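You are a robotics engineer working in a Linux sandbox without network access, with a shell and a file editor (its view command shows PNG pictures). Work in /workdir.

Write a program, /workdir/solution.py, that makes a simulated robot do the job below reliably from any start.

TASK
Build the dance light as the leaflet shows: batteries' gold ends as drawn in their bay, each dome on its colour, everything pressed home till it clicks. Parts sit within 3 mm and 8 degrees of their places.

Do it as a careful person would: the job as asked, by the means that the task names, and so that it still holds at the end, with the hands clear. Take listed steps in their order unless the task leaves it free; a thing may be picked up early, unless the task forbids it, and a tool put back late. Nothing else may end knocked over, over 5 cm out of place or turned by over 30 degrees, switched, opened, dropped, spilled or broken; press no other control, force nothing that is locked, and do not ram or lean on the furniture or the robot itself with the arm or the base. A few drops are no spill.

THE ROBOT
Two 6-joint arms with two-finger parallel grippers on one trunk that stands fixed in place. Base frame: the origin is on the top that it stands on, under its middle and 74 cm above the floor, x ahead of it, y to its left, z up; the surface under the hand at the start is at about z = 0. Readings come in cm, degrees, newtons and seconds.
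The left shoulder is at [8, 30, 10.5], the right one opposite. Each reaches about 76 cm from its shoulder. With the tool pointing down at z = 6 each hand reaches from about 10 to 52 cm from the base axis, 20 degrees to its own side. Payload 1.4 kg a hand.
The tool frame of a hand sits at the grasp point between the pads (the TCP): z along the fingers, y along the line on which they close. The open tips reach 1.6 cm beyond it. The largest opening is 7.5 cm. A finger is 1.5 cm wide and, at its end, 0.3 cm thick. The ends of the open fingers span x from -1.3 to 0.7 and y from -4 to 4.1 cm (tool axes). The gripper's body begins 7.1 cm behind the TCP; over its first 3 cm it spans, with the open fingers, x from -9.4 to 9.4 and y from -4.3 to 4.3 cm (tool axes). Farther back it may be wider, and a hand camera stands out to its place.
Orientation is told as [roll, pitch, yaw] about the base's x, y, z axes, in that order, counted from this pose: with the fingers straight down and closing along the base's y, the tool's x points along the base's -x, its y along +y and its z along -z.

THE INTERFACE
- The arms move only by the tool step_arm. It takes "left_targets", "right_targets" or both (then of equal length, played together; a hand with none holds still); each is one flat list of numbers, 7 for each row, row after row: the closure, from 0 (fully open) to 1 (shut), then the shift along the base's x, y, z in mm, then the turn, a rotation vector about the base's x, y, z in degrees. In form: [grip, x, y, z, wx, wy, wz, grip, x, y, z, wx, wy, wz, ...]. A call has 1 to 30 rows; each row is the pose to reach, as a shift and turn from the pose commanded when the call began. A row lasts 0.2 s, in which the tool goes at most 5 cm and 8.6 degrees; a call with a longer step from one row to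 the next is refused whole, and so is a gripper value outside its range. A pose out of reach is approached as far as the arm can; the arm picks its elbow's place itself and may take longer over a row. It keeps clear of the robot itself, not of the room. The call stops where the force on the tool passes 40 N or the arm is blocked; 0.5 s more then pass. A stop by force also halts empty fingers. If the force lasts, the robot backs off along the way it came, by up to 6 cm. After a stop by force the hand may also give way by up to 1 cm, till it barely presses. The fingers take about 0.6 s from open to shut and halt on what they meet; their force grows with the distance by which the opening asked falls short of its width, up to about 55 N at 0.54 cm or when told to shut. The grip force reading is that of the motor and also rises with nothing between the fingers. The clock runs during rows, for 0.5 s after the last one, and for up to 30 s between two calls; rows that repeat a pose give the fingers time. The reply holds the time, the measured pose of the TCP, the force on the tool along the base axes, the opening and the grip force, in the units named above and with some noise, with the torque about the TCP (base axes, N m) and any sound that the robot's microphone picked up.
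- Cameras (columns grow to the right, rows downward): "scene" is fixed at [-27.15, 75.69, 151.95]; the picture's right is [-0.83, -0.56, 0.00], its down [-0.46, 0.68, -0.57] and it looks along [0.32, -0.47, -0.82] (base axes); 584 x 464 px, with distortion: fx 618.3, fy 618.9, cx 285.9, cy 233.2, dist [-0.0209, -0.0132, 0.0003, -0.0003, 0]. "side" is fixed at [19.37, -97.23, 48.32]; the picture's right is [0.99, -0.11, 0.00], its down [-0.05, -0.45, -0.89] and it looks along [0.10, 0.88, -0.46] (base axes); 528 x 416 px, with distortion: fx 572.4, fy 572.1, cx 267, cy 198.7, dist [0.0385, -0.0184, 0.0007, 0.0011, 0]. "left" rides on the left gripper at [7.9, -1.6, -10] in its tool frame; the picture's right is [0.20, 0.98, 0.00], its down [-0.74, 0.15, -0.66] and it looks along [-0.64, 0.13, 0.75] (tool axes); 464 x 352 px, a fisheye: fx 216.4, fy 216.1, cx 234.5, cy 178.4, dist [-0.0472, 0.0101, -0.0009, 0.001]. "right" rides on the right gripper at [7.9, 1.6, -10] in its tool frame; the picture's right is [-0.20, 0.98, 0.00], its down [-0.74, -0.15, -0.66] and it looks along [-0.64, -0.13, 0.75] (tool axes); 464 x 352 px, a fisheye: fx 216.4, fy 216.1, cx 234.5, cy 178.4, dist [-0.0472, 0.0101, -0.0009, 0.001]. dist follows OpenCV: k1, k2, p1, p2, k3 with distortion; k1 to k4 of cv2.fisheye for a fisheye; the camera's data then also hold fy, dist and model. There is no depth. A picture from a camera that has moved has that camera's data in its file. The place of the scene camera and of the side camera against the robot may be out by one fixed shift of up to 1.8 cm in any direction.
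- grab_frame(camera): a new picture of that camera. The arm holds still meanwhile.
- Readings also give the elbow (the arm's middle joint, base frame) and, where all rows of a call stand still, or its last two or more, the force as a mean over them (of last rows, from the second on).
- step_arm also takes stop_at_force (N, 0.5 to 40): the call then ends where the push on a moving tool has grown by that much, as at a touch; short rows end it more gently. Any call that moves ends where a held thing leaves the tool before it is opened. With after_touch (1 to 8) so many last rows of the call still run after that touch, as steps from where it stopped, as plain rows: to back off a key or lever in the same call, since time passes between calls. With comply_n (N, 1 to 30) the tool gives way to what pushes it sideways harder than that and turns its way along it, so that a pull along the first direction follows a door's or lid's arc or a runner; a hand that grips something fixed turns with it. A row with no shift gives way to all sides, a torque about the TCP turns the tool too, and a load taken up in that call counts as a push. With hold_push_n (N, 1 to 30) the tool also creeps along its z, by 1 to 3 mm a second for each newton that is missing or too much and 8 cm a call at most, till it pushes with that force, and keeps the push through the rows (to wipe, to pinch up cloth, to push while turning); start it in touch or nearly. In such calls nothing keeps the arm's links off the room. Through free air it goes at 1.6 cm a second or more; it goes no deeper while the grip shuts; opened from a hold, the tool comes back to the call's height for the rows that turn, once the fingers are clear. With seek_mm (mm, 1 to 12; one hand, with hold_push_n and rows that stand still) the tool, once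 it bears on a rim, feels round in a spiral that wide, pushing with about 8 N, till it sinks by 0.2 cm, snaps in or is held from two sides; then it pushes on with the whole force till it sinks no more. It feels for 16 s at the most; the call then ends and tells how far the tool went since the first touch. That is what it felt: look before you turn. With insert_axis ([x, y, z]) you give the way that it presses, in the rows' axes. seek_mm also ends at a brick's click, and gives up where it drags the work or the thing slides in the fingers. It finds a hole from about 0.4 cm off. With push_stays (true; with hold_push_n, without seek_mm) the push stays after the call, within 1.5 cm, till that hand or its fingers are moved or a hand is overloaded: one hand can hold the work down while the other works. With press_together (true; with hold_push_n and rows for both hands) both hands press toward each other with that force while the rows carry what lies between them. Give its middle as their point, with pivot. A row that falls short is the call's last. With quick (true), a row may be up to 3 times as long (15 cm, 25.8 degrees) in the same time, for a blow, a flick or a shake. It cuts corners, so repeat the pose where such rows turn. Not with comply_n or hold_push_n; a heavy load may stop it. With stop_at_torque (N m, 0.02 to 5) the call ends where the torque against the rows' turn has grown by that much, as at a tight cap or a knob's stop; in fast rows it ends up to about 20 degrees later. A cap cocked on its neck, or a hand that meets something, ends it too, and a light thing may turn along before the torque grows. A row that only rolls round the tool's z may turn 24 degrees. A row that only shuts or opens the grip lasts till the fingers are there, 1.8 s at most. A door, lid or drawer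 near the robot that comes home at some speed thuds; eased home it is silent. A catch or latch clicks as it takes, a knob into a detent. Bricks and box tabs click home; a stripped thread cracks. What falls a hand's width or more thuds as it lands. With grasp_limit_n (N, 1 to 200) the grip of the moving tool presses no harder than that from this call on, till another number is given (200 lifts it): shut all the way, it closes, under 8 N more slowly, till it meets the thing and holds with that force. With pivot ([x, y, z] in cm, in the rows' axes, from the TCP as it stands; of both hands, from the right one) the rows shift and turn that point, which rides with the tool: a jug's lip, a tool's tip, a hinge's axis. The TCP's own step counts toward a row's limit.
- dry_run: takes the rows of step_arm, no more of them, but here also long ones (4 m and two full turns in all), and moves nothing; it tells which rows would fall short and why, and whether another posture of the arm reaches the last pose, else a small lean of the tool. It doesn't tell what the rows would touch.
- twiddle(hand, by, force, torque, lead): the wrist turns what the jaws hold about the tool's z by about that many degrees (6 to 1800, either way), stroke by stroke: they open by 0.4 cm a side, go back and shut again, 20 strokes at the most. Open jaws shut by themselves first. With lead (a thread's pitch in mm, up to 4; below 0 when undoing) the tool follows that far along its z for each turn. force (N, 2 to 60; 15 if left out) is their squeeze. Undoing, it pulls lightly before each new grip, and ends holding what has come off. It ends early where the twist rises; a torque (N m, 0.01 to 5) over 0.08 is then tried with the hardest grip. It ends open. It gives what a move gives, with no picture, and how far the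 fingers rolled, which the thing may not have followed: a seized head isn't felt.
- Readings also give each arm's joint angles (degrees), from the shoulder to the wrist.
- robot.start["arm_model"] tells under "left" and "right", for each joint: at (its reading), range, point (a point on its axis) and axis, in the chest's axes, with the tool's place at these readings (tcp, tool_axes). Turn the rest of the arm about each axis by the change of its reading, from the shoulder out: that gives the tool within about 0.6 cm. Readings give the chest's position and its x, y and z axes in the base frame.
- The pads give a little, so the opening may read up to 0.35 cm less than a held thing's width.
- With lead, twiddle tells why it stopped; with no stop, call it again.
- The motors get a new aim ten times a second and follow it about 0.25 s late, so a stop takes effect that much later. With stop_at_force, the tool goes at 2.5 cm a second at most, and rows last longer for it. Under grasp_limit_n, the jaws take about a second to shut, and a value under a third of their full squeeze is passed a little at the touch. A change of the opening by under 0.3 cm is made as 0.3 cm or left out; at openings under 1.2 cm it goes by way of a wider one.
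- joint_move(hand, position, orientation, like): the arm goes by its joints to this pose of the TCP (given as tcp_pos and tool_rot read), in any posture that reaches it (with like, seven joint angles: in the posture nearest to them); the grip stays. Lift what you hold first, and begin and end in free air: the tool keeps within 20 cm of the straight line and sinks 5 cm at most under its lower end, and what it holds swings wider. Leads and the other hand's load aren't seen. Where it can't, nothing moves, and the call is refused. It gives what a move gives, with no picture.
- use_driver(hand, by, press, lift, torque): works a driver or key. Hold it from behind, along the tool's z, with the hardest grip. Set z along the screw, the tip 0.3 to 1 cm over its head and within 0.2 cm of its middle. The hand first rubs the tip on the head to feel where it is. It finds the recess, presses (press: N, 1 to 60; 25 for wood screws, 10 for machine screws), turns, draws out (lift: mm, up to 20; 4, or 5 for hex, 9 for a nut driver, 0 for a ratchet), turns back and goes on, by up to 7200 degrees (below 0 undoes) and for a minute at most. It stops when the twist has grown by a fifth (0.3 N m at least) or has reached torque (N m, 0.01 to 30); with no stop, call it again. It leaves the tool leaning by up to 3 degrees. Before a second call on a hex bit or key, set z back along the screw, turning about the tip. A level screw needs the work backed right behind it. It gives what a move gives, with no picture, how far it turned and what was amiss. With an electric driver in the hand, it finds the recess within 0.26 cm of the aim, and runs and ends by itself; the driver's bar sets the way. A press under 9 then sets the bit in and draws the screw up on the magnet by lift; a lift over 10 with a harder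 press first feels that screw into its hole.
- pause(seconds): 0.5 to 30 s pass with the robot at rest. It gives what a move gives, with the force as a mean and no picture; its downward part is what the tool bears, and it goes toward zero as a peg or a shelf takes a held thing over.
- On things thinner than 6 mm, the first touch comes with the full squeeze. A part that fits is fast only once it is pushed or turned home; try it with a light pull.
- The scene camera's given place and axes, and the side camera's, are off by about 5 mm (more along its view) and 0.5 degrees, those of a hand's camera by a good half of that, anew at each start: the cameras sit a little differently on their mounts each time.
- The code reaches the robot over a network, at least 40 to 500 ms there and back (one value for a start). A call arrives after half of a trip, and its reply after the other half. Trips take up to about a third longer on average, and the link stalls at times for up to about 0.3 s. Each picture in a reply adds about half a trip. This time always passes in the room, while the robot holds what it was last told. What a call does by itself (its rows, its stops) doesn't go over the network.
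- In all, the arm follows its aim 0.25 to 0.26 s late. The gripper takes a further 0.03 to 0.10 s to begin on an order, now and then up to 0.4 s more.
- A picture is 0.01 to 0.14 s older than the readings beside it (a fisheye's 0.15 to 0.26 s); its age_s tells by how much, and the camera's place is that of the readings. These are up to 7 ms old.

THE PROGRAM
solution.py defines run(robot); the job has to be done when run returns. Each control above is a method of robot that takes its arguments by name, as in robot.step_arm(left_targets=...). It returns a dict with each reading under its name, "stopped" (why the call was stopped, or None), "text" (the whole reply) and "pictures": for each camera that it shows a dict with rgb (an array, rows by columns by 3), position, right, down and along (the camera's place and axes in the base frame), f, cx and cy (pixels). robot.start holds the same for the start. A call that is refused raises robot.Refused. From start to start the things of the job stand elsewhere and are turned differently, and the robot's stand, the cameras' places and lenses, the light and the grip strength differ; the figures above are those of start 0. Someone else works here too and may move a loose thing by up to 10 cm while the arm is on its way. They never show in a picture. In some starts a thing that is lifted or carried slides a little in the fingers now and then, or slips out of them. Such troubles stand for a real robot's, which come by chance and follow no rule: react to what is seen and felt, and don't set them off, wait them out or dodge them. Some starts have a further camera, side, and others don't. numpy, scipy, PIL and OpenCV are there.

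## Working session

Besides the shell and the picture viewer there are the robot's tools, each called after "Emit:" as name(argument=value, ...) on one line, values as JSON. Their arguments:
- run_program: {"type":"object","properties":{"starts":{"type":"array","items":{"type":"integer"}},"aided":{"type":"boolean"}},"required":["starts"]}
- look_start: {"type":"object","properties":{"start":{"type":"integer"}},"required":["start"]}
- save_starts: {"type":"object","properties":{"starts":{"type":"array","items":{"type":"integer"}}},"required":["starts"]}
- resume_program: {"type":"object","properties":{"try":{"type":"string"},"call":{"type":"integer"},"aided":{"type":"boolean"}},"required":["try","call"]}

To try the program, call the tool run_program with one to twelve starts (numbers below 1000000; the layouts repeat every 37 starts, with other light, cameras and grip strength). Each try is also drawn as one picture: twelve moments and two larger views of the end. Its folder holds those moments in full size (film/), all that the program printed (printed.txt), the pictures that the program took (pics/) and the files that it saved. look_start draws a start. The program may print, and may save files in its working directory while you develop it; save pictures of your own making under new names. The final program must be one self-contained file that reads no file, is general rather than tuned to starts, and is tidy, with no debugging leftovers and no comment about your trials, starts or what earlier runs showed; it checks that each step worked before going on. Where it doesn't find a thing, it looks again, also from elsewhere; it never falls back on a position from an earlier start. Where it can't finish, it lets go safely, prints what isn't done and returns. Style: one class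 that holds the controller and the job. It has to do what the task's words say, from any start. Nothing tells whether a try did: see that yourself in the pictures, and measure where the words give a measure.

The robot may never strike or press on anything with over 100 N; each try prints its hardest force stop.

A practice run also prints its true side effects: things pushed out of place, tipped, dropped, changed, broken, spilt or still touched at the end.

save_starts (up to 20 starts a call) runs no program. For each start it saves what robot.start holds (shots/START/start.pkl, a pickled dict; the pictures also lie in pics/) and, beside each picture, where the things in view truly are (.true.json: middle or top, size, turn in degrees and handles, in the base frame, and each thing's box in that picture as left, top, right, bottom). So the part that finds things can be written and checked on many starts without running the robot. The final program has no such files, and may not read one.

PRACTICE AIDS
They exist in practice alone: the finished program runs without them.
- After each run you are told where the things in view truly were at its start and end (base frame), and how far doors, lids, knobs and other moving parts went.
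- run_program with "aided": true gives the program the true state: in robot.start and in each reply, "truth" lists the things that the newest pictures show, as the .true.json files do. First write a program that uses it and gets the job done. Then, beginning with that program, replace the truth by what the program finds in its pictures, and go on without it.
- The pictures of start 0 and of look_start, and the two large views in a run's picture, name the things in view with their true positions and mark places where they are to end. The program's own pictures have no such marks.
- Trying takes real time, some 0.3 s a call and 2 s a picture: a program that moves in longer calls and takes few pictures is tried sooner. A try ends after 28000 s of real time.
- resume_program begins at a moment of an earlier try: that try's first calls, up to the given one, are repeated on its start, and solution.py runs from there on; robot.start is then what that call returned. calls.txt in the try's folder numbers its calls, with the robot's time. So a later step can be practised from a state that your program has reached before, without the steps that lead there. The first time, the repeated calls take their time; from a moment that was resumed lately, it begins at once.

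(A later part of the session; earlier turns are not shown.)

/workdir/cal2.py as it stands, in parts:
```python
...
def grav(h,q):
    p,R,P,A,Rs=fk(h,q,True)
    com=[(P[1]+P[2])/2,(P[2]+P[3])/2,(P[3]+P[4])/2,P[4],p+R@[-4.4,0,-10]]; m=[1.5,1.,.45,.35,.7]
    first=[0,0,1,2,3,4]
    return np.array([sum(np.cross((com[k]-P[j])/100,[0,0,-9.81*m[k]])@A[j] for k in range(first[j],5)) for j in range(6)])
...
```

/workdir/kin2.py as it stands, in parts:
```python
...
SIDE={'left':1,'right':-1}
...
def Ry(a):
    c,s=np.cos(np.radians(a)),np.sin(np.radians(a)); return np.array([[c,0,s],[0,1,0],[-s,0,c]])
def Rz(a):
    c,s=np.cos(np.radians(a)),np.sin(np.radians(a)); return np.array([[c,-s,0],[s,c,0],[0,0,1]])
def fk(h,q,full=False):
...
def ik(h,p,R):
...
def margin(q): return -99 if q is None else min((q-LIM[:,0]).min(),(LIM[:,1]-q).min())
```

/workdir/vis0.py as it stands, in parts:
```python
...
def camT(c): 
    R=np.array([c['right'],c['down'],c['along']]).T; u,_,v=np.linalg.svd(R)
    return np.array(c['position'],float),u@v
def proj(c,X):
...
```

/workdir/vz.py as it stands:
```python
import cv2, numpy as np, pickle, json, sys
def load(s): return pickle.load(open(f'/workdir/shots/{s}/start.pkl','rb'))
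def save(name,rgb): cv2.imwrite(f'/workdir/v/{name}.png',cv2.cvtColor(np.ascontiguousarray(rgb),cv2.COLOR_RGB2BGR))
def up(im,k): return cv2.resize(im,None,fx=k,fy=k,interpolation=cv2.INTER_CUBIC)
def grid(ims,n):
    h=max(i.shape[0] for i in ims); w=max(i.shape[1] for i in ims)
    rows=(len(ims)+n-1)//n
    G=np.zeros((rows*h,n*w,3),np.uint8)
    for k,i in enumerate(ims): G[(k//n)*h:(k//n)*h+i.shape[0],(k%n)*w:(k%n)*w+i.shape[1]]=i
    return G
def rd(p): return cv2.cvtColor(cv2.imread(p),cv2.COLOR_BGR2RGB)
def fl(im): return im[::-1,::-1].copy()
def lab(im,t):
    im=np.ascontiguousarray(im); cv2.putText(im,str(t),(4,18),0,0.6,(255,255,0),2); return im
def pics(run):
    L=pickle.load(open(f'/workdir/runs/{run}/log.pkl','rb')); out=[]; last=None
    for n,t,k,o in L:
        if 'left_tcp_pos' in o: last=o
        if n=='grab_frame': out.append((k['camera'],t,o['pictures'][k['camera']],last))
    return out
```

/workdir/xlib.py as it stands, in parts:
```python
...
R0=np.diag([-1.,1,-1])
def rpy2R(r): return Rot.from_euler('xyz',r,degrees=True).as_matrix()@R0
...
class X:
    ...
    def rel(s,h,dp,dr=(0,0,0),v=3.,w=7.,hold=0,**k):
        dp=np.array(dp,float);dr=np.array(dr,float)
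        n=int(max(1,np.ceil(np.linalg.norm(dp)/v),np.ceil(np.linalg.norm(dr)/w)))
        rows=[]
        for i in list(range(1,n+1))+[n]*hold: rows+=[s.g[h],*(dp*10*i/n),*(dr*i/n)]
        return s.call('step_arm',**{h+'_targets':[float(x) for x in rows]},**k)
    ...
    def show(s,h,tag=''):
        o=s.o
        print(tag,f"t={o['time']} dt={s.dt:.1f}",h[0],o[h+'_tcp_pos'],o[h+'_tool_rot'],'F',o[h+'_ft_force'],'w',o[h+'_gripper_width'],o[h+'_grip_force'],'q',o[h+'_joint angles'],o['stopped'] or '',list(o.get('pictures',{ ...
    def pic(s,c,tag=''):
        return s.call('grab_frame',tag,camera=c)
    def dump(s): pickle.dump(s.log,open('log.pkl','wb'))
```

```bash
cd /workdir; mkdir -p src
cat > src/a_geometry.py <<'EOF'
"""Builds the dance light: batteries, cover, bulbs, domes, knob, spindle and mirror ball.

Lengths are in cm, angles in degrees, poses are 4 x 4 matrices in the robot's base frame.
The pose of a part has its z along the part's axis, pointing up once the part is built in.
"""
from types import SimpleNamespace as Record

import cv2
import numpy as np
from scipy.ndimage import gaussian_filter1d
from scipy.optimize import least_squares
from scipy.spatial.transform import Rotation

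# ---------------------------------------------------------------- poses

X, Y, Z = np.eye(3)


def turn(axis, degrees):
    """Poses turned about the x (0), y (1) or z (2) axis."""
    angle = np.radians(degrees)
    pose = np.zeros(np.shape(angle) + (4, 4))
    i, j = (axis + 1) % 3, (axis + 2) % 3
    pose[..., axis, axis] = pose[..., 3, 3] = 1
    pose[..., i, i] = pose[..., j, j] = np.cos(angle)
    pose[..., j, i] = np.sin(angle)
    pose[..., i, j] = -np.sin(angle)
    return pose


def shift(*vector):
    """Poses shifted by an array of vectors, or by x, y and z."""
    vector = np.asarray(vector[0], float) if len(vector) == 1 else np.stack(np.broadcast_arrays(*vector), -1)
    pose = np.tile(np.eye(4), vector.shape[:-1] + (1, 1))
    pose[..., :3, 3] = vector
    return pose


def twist(six):
    """The pose given by a shift and a rotation vector."""
    pose = shift(six[:3])
    pose[:3, :3] = cv2.Rodrigues(np.radians(np.asarray(six[3:6], float)))[0]
    return pose


def untwist(pose):
    """Shift and rotation vector of poses."""
    return np.concatenate([pose[..., :3, 3], Rotation.from_matrix(pose[..., :3, :3]).as_rotvec(degrees=True)], -1)


def invert(pose):
    result = np.zeros_like(pose)
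    result[..., :3, :3] = np.swapaxes(pose[..., :3, :3], -1, -2)
    result[..., :3, 3] = -np.einsum('...ji,...j->...i', pose[..., :3, :3], pose[..., :3, 3])
    result[..., 3, 3] = 1
    return result


def apply(pose, points):
    """Points (n x 3) carried by a pose, or by each of several poses."""
    points = np.asarray(points, float)
    if pose.ndim == 2:
        return points @ pose[:3, :3].T + pose[:3, 3]
    return points @ np.swapaxes(pose[..., :3, :3], -1, -2) + pose[..., None, :3, 3]


def unit(vector):
    return vector / (np.linalg.norm(vector, axis=-1, keepdims=True) + 1e-12)


def norm(vector):
    return np.linalg.norm(vector, axis=-1)


def angle_between(a, b):
    return np.degrees(np.arccos(np.clip((unit(a) * unit(b)).sum(-1), -1, 1)))


def heading(vector):
    return np.degrees(np.arctan2(vector[..., 1], vector[..., 0]))


def wrap(degrees):
    return (degrees + 180) % 360 - 180


def frame(origin, z, near_x=None):
    """The pose at origin with the given z axis, its x axis as near to near_x as may be."""
    z = unit(np.asarray(z, float))
    if near_x is None:
        near_x = X if abs(z[2]) > 0.7 else Z
    y = unit(np.cross(z, near_x))
    pose = shift(origin)
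    pose[:3, :3] = np.c_[np.cross(y, z), y, z]
    return pose


def between(start, end, shares):
    """Poses on the straight way from start to end."""
    shares = np.asarray(shares, float)[:, None]
    poses = shift(start[:3, 3] + shares * (end[:3, 3] - start[:3, 3]))
    spin = Rotation.from_matrix(end[:3, :3] @ start[:3, :3].T).as_rotvec()
    poses[:, :3, :3] = Rotation.from_rotvec(shares * spin).as_matrix() @ start[:3, :3]
    return poses


def combinations(*values):
    return [grid.ravel() for grid in np.meshgrid(*values, indexing='ij')]


def circle(radius, height, count):
    angle = np.linspace(0, 2 * np.pi, count, endpoint=False)
    return np.c_[radius * np.cos(angle), radius * np.sin(angle), np.full(count, height)]


# ---------------------------------------------------------------- the arms

LIMITS = np.array([[-148, 173], [-88, 118], [2, 175], [-88, 88], [2, 178], [-118, 118]], float)
UPPER_ARM, FOREARM, WRIST, TCP = 26.4, (24.5, 6.0), 7.4, (4.4, 16.63)
FRICTION = np.array([0.22, 0.55, 0.6, 0.5, 0.42, 0.4])  # how far a joint trails its command
BACKLASH = np.array([0.15, 0.035, 0.0, 0.0, 0.06, 0.04])  # how far a link trails its motor
LINK_MASSES = (1.5, 1.0, 0.45, 0.35, 0.7)
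PARKED = np.array([-15, -15, 70, 70, 90, 0], float)
DOWN = np.diag([-1.0, 1, -1, 1])


def links(side, q):
    """The frames of the six joints and of the tool; side is 1 for the left arm and -1 for the right."""
    q = np.asarray(q, float)
    frames = [shift(6, 30 * side, 10.5) @ turn(2, -side * q[..., 0])]
    for step in (shift(2, 0, 0) @ turn(1, q[..., 1]),
                 shift(0, 0, UPPER_ARM) @ turn(1, q[..., 2] - 90),
                 shift(FOREARM[0], 0, FOREARM[1]) @ turn(1, q[..., 3]),
                 shift(WRIST, 0, 0) @ turn(2, side * (q[..., 4] - 90)),
                 turn(0, -side * q[..., 5]),
                 shift(TCP[1], 0, -TCP[0]) @ turn(1, 90)):
        frames.append(frames[-1] @ step)
    return frames


def joint_axes(side, frames):
    """Points on the joints' axes and their directions."""
    columns = ((2, -side), (1, 1), (1, 1), (1, 1), (2, side), (0, -side))
    return (np.stack([f[..., :3, 3] for f in frames[:6]], -2),
            np.stack([sign * f[..., :3, k] for f, (k, sign) in zip(frames, columns)], -2))


def solve_joints(side, tool):
    """Joint angles that bring the tool to the given poses; nan where the arm is too short."""
    wrist = (tool @ [-TCP[0], 0, -TCP[1], 1])[..., :3] - [6, 30 * side, 10.5]
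    azimuth = heading(wrist)
    hand = turn(2, -azimuth) @ tool @ turn(1, -90)
    pitch = np.arctan2(-hand[..., 2, 0], hand[..., 0, 0])
    out = np.hypot(wrist[..., 0], wrist[..., 1]) - 2 - WRIST * np.cos(pitch)
    up = wrist[..., 2] + WRIST * np.sin(pitch)
    a, b, d = UPPER_ARM, np.hypot(*FOREARM), np.hypot(out, up)
    with np.errstate(invalid='ignore'):
        shoulder = np.degrees(np.arctan2(out, up) - np.arccos((a * a + d * d - b * b) / (2 * a * d)))
        elbow = 180 + np.degrees(np.arctan2(FOREARM[1], FOREARM[0]) - np.arccos((a * a + b * b - d * d) / (2 * a * b)))
    return np.stack([-side * azimuth, shoulder, elbow, wrap(np.degrees(pitch) - shoulder - elbow + 90),
                     90 + side * np.degrees(np.arcsin(np.clip(hand[..., 1, 0], -1, 1))),
                     -side * np.degrees(np.arctan2(-hand[..., 1, 2], hand[..., 1, 1]))], -1)


def droop(side, q):
    """How far the arm's own weight turns each link beyond its motor."""
    frames = links(side, q)
    points, axes = joint_axes(side, frames)
    centres = [(points[..., k, :] + points[..., k + 1, :]) / 2 for k in (1, 2, 3)]
    centres += [points[..., 4, :], (frames[6] @ [-TCP[0], 0, -10, 1])[..., :3]]
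    torque = np.zeros(np.shape(q))
    for k, (centre, mass) in enumerate(zip(centres, LINK_MASSES)):
        moment = (np.cross((centre[..., None, :] - points) / 100, -9.81 * mass * Z) * axes).sum(-1)
        torque[..., :k + 2] += moment[..., :k + 2]
    return 0.07 * torque + np.array([0, 0, 0, 0.12, 0.15, 0]) * np.tanh(torque / 0.1)


def joint_margin(q):
    """How far postures are from the joints' ends and from the stretched elbow; -99 if out of reach."""
    low, high = LIMITS.T + [[0, 0, 18, 0, 12, 0], [0, 0, -3, 0, -12, 0]]
    return np.nan_to_num(np.minimum(q - low, high - q).min(-1), nan=-99)


# ---------------------------------------------------------------- cameras

def project(view, points):
    """Pixels of points given in the base frame."""
    local = (np.asarray(points) - view.pose[:3, 3]) @ view.pose[:3, :3]
    radius = np.hypot(local[..., 0], local[..., 1]) + 1e-12
    angle = np.arctan2(radius, local[..., 2])
    scale = angle * np.polyval(view.lens, angle * angle) / radius
    return local[..., :2] * scale[..., None] * view.focal + view.centre


def rays(view, pixels):
    """Unit rays of pixels, in the base frame."""
    plane = (np.asarray(pixels, float) - view.centre) / view.focal
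    radius = norm(plane) + 1e-12
    angle = radius
    for _ in range(6):
        angle = radius / np.polyval(view.lens, angle * angle)
    local = np.concatenate([plane * (np.sin(angle) / radius)[..., None], np.cos(angle)[..., None]], -1)
    return local @ view.pose[:3, :3].T


def on_level(view, pixels, height):
    """Where the pixels' rays meet a level plane."""
    ray = rays(view, pixels)
    return view.pose[:3, 3] + ray * ((height - view.pose[2, 3]) / np.minimum(ray[..., 2], -1e-3))[..., None]


def sample(image, pixels):
    """The image's values at pixels that need not be whole."""
    pixels = np.asarray(pixels, np.float32)
    grid = pixels.reshape(-1, pixels.shape[-2] if pixels.ndim > 2 else 1, 2)
    values = cv2.remap(image, grid, None, cv2.INTER_LINEAR, borderMode=cv2.BORDER_CONSTANT)
    return values.reshape(pixels.shape[:-1] + image.shape[2:])


def moved(view, pose):
    """The same picture with its camera put at another pose."""
    return Record(**{**vars(view), 'pose': pose})
EOF
cat > build.py <<'EOF'
import glob
open('/workdir/core.py','w').write('\n\n'.join(open(f).read().rstrip('\n')+'\n' for f in sorted(glob.glob('/workdir/src/*.py'))).replace('\n\n\n    # ----','\n\n    # ----'))
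EOF
python3 build.py; python3 -c "
from core import *; import kin2, cal2
q=np.array([10,20,80,30,70,40.])
for h,s in (('left',1),('right',-1)):
    T=links(s,q)[-1]; p,R=kin2.fk(h,q); print(np.abs(T[:3,3]-p).max(),np.abs(T[:3,:3]-R).max(),solve_joints(s,T)-q,droop(s,q),cal2.grav(h,q))
"
cat > solution.py <<'EOF'
import sys, os
sys.path.insert(0,'/workdir')
from xlib import *
from kin2 import *
exec(open('/workdir/runs/004_start1/solution.py').read().split('def run')[0])
def camlook(h,c,P,roll_pref=0):
    best=None
    z=(P-c)/np.linalg.norm(P-c)
    for a in range(0,360,10):
        for t in (5,15,25):
            x=np.cross(z,[0.01,0.02,1]); x/=np.linalg.norm(x); R=np.c_[x,np.cross(z,x),z]@Rz(a)@Ry(t)
            p=c-R@[7.9,-1.6*SIDE[h],-10]; q=ik(h,p,R)
            if margin(q)>4:
                sc=abs(q[5])+2*abs(t-15)
                if best is None or sc<best[0]: best=(sc,q)
    return None if best is None else best[1]
def run(robot):
    x=X(robot)
    park=np.array([-15,-15,70,70,90,0.])
    for h in ('left','right'): jgo(x,h,park)
    # right gripper is shown to the left camera in several turns and openings
    P=np.array([30,-6,20.])
    q=camlook('left',np.array([30,18,22.]),P); print(q); jgo(x,'left',q)
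    for g,yaw,tilt in ((0,0,20),(1,0,20),(1,45,20),(1,90,20),(.65,90,20),(0,90,20),(0,135,20),(0.65,-45,20)):
        R=Rz(35)@Ry(-tilt)@Rz(yaw-35)@R0; p=P-R@[-2,0,-6]; q=ik('right',p,R); print(q,margin(q))
        if margin(q)<0: continue
        x.g['right']=g; jgo(x,'right',q); x.rel('right',[0,0,0],hold=3); x.pic('left','grip'); x.pic('right','own')
    x.pic('side')
    x.g['right']=0; jgo(x,'right',park); jgo(x,'left',park)
    for g in (0,.3,.5,.65,.8,1):
        x.g['left']=x.g['right']=g; x.rel('left',[0,0,0],hold=3); x.rel('right',[0,0,0],hold=3); x.pic('left','own'); x.pic('right','own'); x.show('left')
    x.g['left']=x.g['right']=0
    for p,r in (([40,-30,14],[0,-10,0]),([42,-31,11],[0,-20,0]),([40,-32,10],[0,-45,20]),([38,-30,9],[0,-50,20]),([44,-36,12],[0,-5,60]),([44,-42,5],[0,-5,0]),([37,-42,5],[0,-35,0])):
        q=ik('right',np.array(p,float),rpy2R(r)); print(q,margin(q))
        if margin(q)>0: jgo(x,'right',q); x.pic('right','parts')
    x.dump()
EOF
```

```text
0.0 0.0 [ 0. -0.  0. -0.  0.  0.] [ 0.    0.62  0.42  0.19  0.12 -0.  ] [ 0.    8.85  5.98  1.04  0.1  -0.  ]
0.0 0.0 [ 0. -0.  0. -0.  0.  0.] [ 0.    0.62  0.42  0.19  0.12 -0.  ] [ 0.    8.85  5.98  1.04  0.1  -0.  ]
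```

Emit:
run_program(starts=[0])

```text
start 0: the program ran to its end; ended at 111 s after 77 calls; force stops 0; side effects: none; picture: runs/005_start0/film.png
truly, at the start (base frame, cm): dance light base middle [34.9, -7.5, 2.6], turned -81.0 degrees; battery middle [25.5, 18.2, 2.1], turned -90.0 degrees; battery middle [25.5, 12.6, 2.1], turned -90.0 degrees; battery cover middle [28.0, 26.0, 1.7], turned -90.0 degrees; led bulb middle [43.5, 31.8, 0.7], turned 43.0 degrees; led bulb middle [33.0, 6.8, 0.7], turned 37.0 degrees; led bulb middle [43.1, 24.3, 1.5], turned -114.0 degrees; led bulb middle [46.8, 12.7, 1.5], turned 122.0 degrees; led bulb middle [51.3, 30.4, 0.7], turned 56.0 degrees; led bulb middle [32.0, 14.0, 1.5], turned 119.0 degrees; red dome middle [45.2, -50.8, 1.4], turned -161.0 degrees; orange dome middle [15.4, -27.4, 1.4], turned -179.0 degrees; yellow dome middle [29.5, -41.7, 2.2], turned 66.0 degrees; green dome middle [17.0, -32.8, 1.4], turned 65.0 degrees; blue dome middle [30.5, -27.8, 2.5], turned -90.0 degrees; purple dome middle [24.0, -24.6, 2.2], turned -129.0 degrees
truly, at the end (base frame, cm): dance light base middle [34.9, -7.5, 2.6], turned -81.0 degrees; battery middle [25.5, 18.2, 2.1], turned -90.0 degrees; battery middle [25.5, 12.6, 2.1], turned -90.0 degrees; battery cover middle [28.0, 26.0, 1.7], turned -90.0 degrees; led bulb middle [43.5, 31.8, 0.7], turned 43.0 degrees; led bulb middle [43.1, 24.3, 1.5], turned -114.0 degrees; led bulb middle [46.8, 12.7, 1.5], turned 122.0 degrees; led bulb middle [51.3, 30.4, 0.7], turned 56.0 degrees; led bulb middle [32.0, 14.0, 1.5], turned 119.0 degrees; red dome middle [45.2, -50.8, 1.4], turned -161.0 degrees; orange dome middle [15.4,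 -27.4, 1.4], turned -179.0 degrees; yellow dome middle [29.5, -41.7, 2.2], turned 66.0 degrees; green dome middle [17.0, -32.8, 1.4], turned 65.0 degrees; blue dome middle [30.5, -27.8, 2.5], turned -90.0 degrees; purple dome middle [24.0, -24.6, 2.2], turned -129.0 degrees; speed wheel middle [35.7, -44.1, 1.7], turned 89.0 degrees
[ 13.21102933  30.49825482  80.410158    82.58588771   7.23418358
 -21.48176128]
[43.12589498  4.86488272 97.03681404 58.28340394 92.77099237 42.64181664] 29.71659605836615
[43.12589498  4.86488272 97.03681404 58.28340394 92.77099237 42.64181664] 29.71659605836615
[46.15221263  6.38375883 95.03676388 58.92796737 93.79301229  0.49505683] 29.072032629188115
[ 49.19043087   5.18012152  97.11341787  58.27034991  94.80959331
 -41.63371776] 29.72965009472746
[ 49.19043087   5.18012152  97.11341787  58.27034991  94.80959331
 -41.63371776] 29.72965009472746
[ 49.19043087   5.18012152  97.11341787  58.27034991  94.80959331
 -41.63371776] 29.72965009472746
[ 50.68897309   1.87711337 102.01037745  56.80153346  95.30672357
 -85.21450644] 31.1984665419791
[ 41.67148451   1.40689089 101.90265766  56.81524226  92.27722897
  86.27245321] 31.18475774499383
 t=67.1 dt=0.6 l [34.09, 37.36, 36.85] [-1.5, -53.9, 15.4] F [0.8, 0.2, -0.6] w 7.5 0.1 q [-15.6, -15.0, 0.0, 71.4, 69.8, 88.3, -0.1]  []
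 t=71.3 dt=0.7 l [34.04, 37.42, 36.87] [-1.6, -53.9, 15.6] F [0.2, -0.4, -0.2] w 5.3 0.0 q [-15.8, -15.1, 0.0, 71.4, 69.7, 88.3, -0.1]  []
 t=75.6 dt=0.6 l [34.04, 37.42, 36.9] [-1.7, -54.0, 15.7] F [0.4, -0.5, -0.2] w 3.81 0.0 q [-15.8, -15.1, 0.0, 71.4, 69.7, 88.3, 0.0]  []
 t=79.8 dt=0.6 l [34.02, 37.46, 36.92] [-1.2, -54.0, 15.5] F [0.4, 0.4, 0.1] w 2.6 0.0 q [-15.6, -15.1, 0.0, 71.3, 69.7, 88.7, -0.1]  []
 t=84.0 dt=0.7 l [34.01, 37.49, 37.04] [-1.4, -54.3, 15.7] F [0.3, -0.3, 1.0] w 1.5 0.1 q [-15.9, -15.3, 0.0, 71.4, 69.6, 88.5, -0.1]  []
 t=88.1 dt=0.6 l [34.02, 37.45, 37.05] [-1.4, -54.3, 15.6] F [0.8, 0.0, -1.1] w 0.0 42.4 q [-15.7, -15.2, 0.0, 71.3, 69.6, 88.5, -0.1]  []
[ 0.         15.51022512 82.58444262 71.90533227 90.         -0.        ] 16.094667731255427
[-1.66284255 10.3551014  96.55091878 53.10173475 89.43134485 -1.56261219] 34.898265254650624
[-10.84722419 -10.89738677 128.27600512  21.97405229  68.74191997
 -22.89484639] 46.7239948767685
[ -8.4981139  -18.91258215 139.50631052  13.08134282  68.56147976
 -19.23785339] 35.493689484741765
[ -5.00907173  27.62348283  70.55336287  79.70636551  85.46915571
 -64.92532271] 8.29363448920276
[-16.3388083   34.57656248  75.81508319  64.80931671  88.59506006
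 -16.27993275] 23.190683289017443
[-25.58239619  -3.36069656 129.12791452  21.95779664  75.66001118
 -21.41324893] 45.87208548149732
```

```bash
cd /workdir; python3 -c "
from vz import *
P=pics('005_start0')
G=[p for p in P if p[1]=='grip']
def g(im): return (255*(im/255.)**.6).astype(np.uint8)
save('a',grid([lab(g(p[2]['rgb']),i) for i,p in enumerate(G)],4))
G=[p for p in P if p[1]=='parts']
save('b',grid([lab(up(fl(p[2]['rgb'])[110:,40:420],2.4),i) for i,p in enumerate(G) if i in (0,1,2,3,4,6)],2))
"
```

```text
(no output)
```

View /workdir/v/a.png

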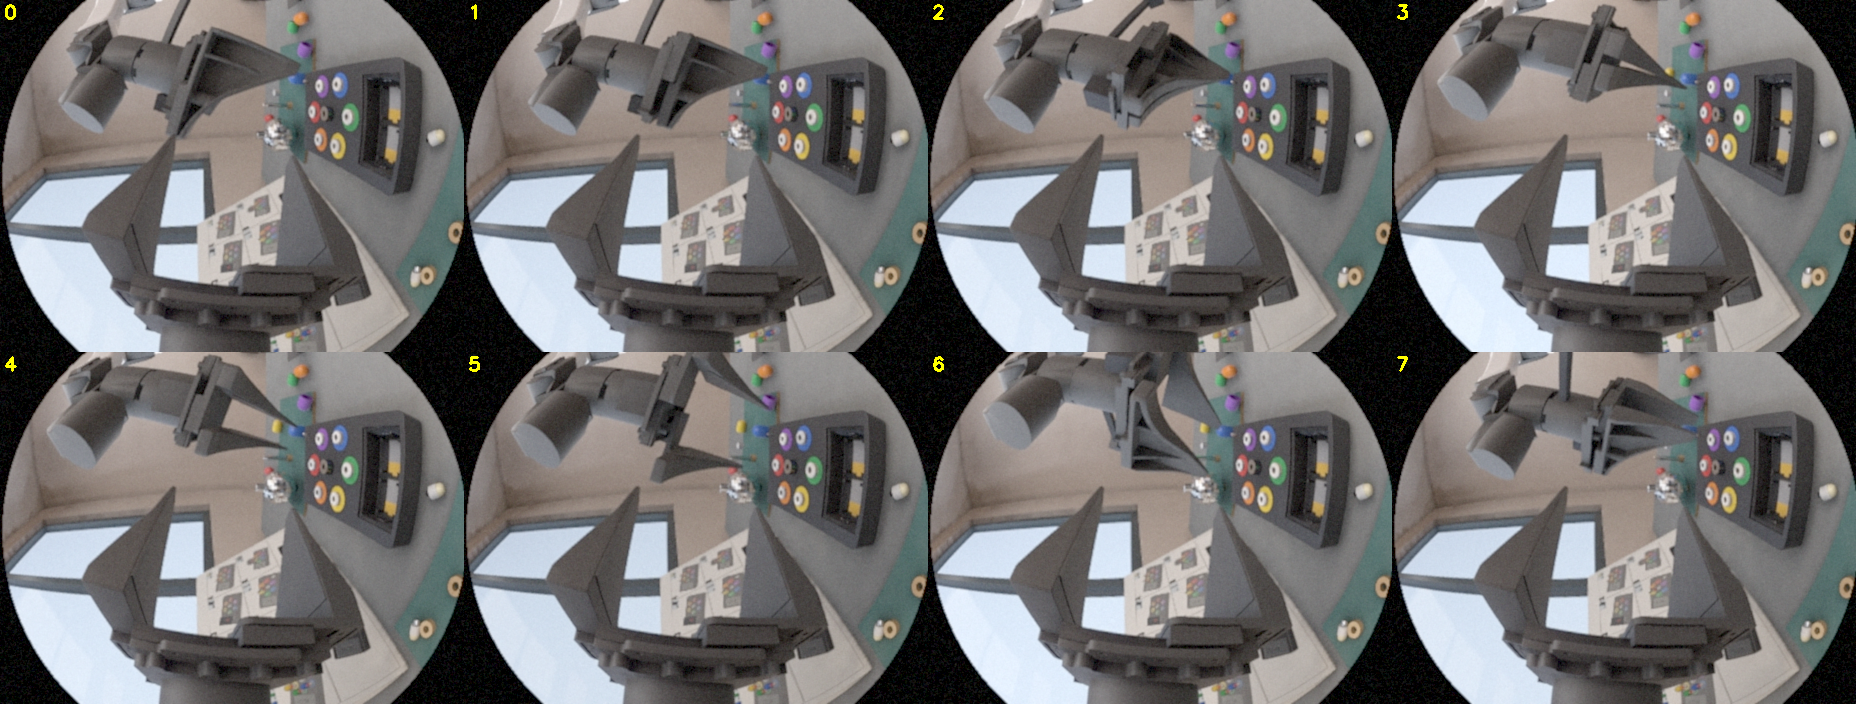

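View /workdir/v/b.png

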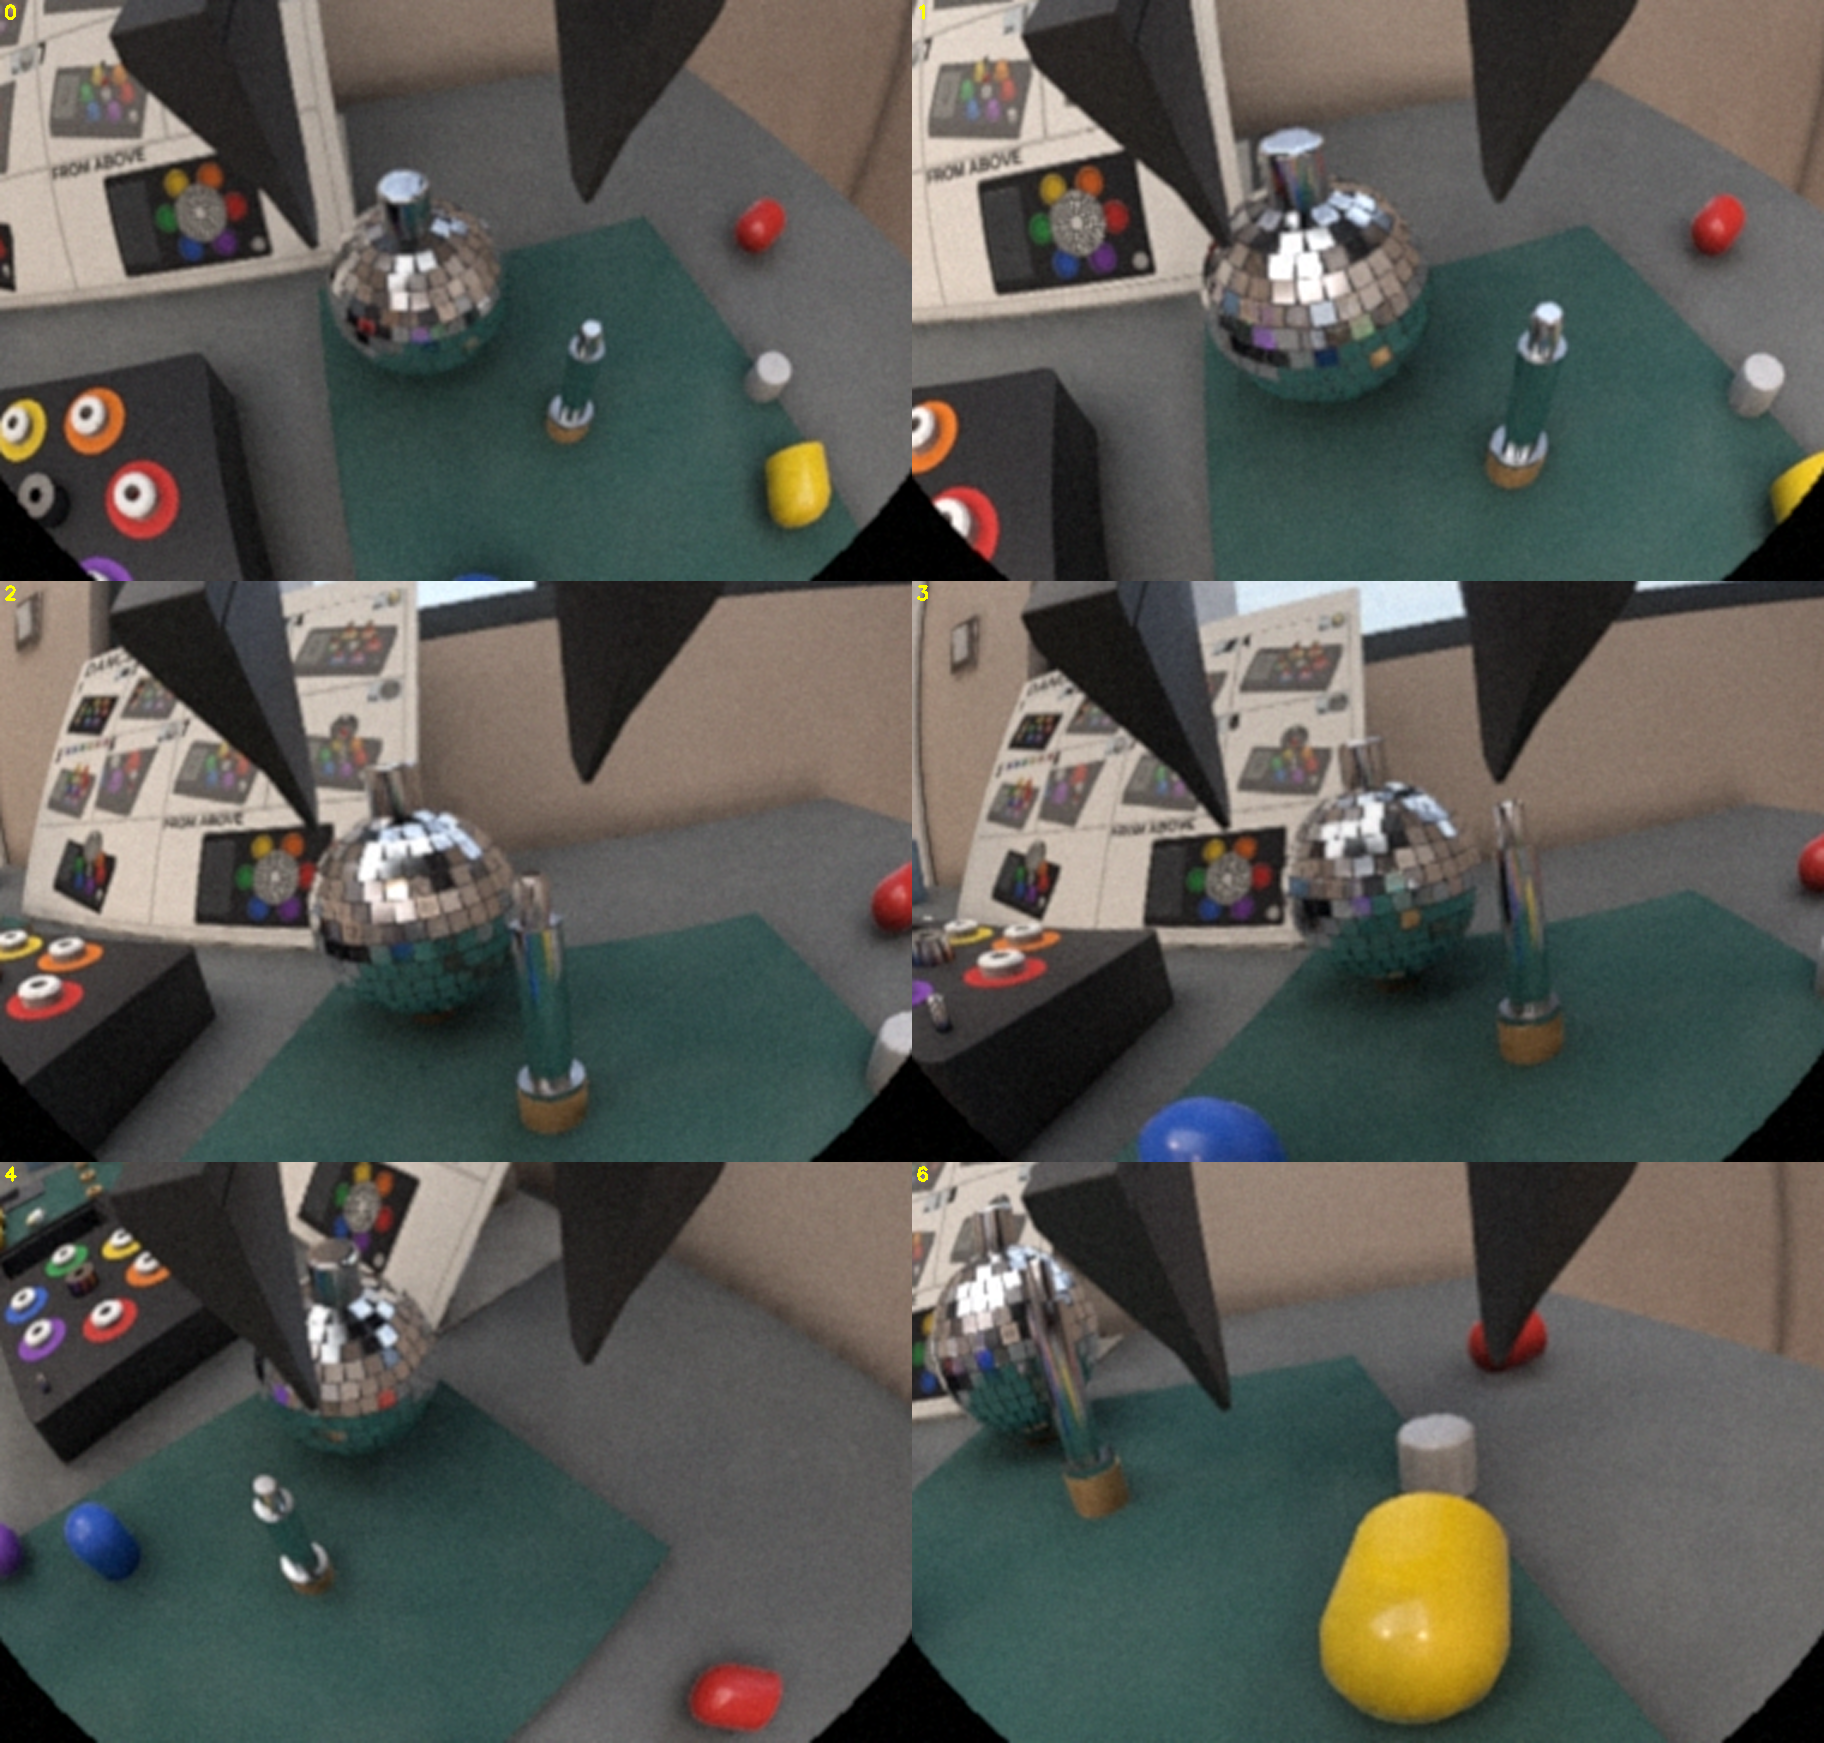

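```bash
cd /workdir; cat > geo3.py <<'EOF'
from vz import *; from core import *; from xlib import rpy2R
import vis0
P=pics('005_start0'); G=[p for p in P if p[1]=='grip']
def tk(M,x0,y0,k):
    for i in range(0,M.shape[1]//k+1):
        for j in range(0,M.shape[0]//k+1): cv2.circle(M,(i*k,j*k),1,(255,0,0),-1)
        if i%2==0: cv2.putText(M,str(x0+i),(i*k,12),0,.4,(255,255,0))
    for j in range(0,M.shape[0]//k+1,2): cv2.putText(M,str(y0+j),(2,j*k+4),0,.4,(255,255,0))
    return M
def rect(g,ax,off,a0,a1,z0=-24,z1=4,k=26):
    h,t,c,o=g; T=vis0.camT(c); p=np.array(o['right_tcp_pos']); R=rpy2R(o['right_tool_rot'])
    A,Zz=np.meshgrid(np.arange(a0,a1,1/k),np.arange(z0,z1,1/k))
    L=np.stack([A,A*0+off,Zz] if ax==0 else [A*0+off,A,Zz],-1)
    print('cam in tool',np.round(R.T@(T[0]-p),1),o['right_gripper_width'])
    im=cv2.remap(c['rgb'],vis0.proj(c,(L@R.T+p-T[0])@T[1]).astype(np.float32),None,cv2.INTER_CUBIC)
    return tk((255*(im/255.)**.55).astype(np.uint8),a0,z0,k)
save('a',grid([rect(G[0],0,3.9,-14,10),rect(G[1],0,0,-14,10),rect(G[1],0,2.5,-14,10),rect(G[3],1,0,-12,12),rect(G[4],1,0,-12,12),rect(G[5],1,0,-12,12)],3))
EOF
python3 geo3.py
```

```text
cam in tool [-2.  24.1 -2.7] 7.5
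cam in tool [-1.9 24.2 -4.1] 0.0
cam in tool [-1.9 24.2 -4.1] 0.0
cam in tool [-25.8   0.4  -4.4] 0.0
cam in tool [-26.2   0.2  -4. ] 2.6
cam in tool [-26.2   0.   -4. ] 7.5
```

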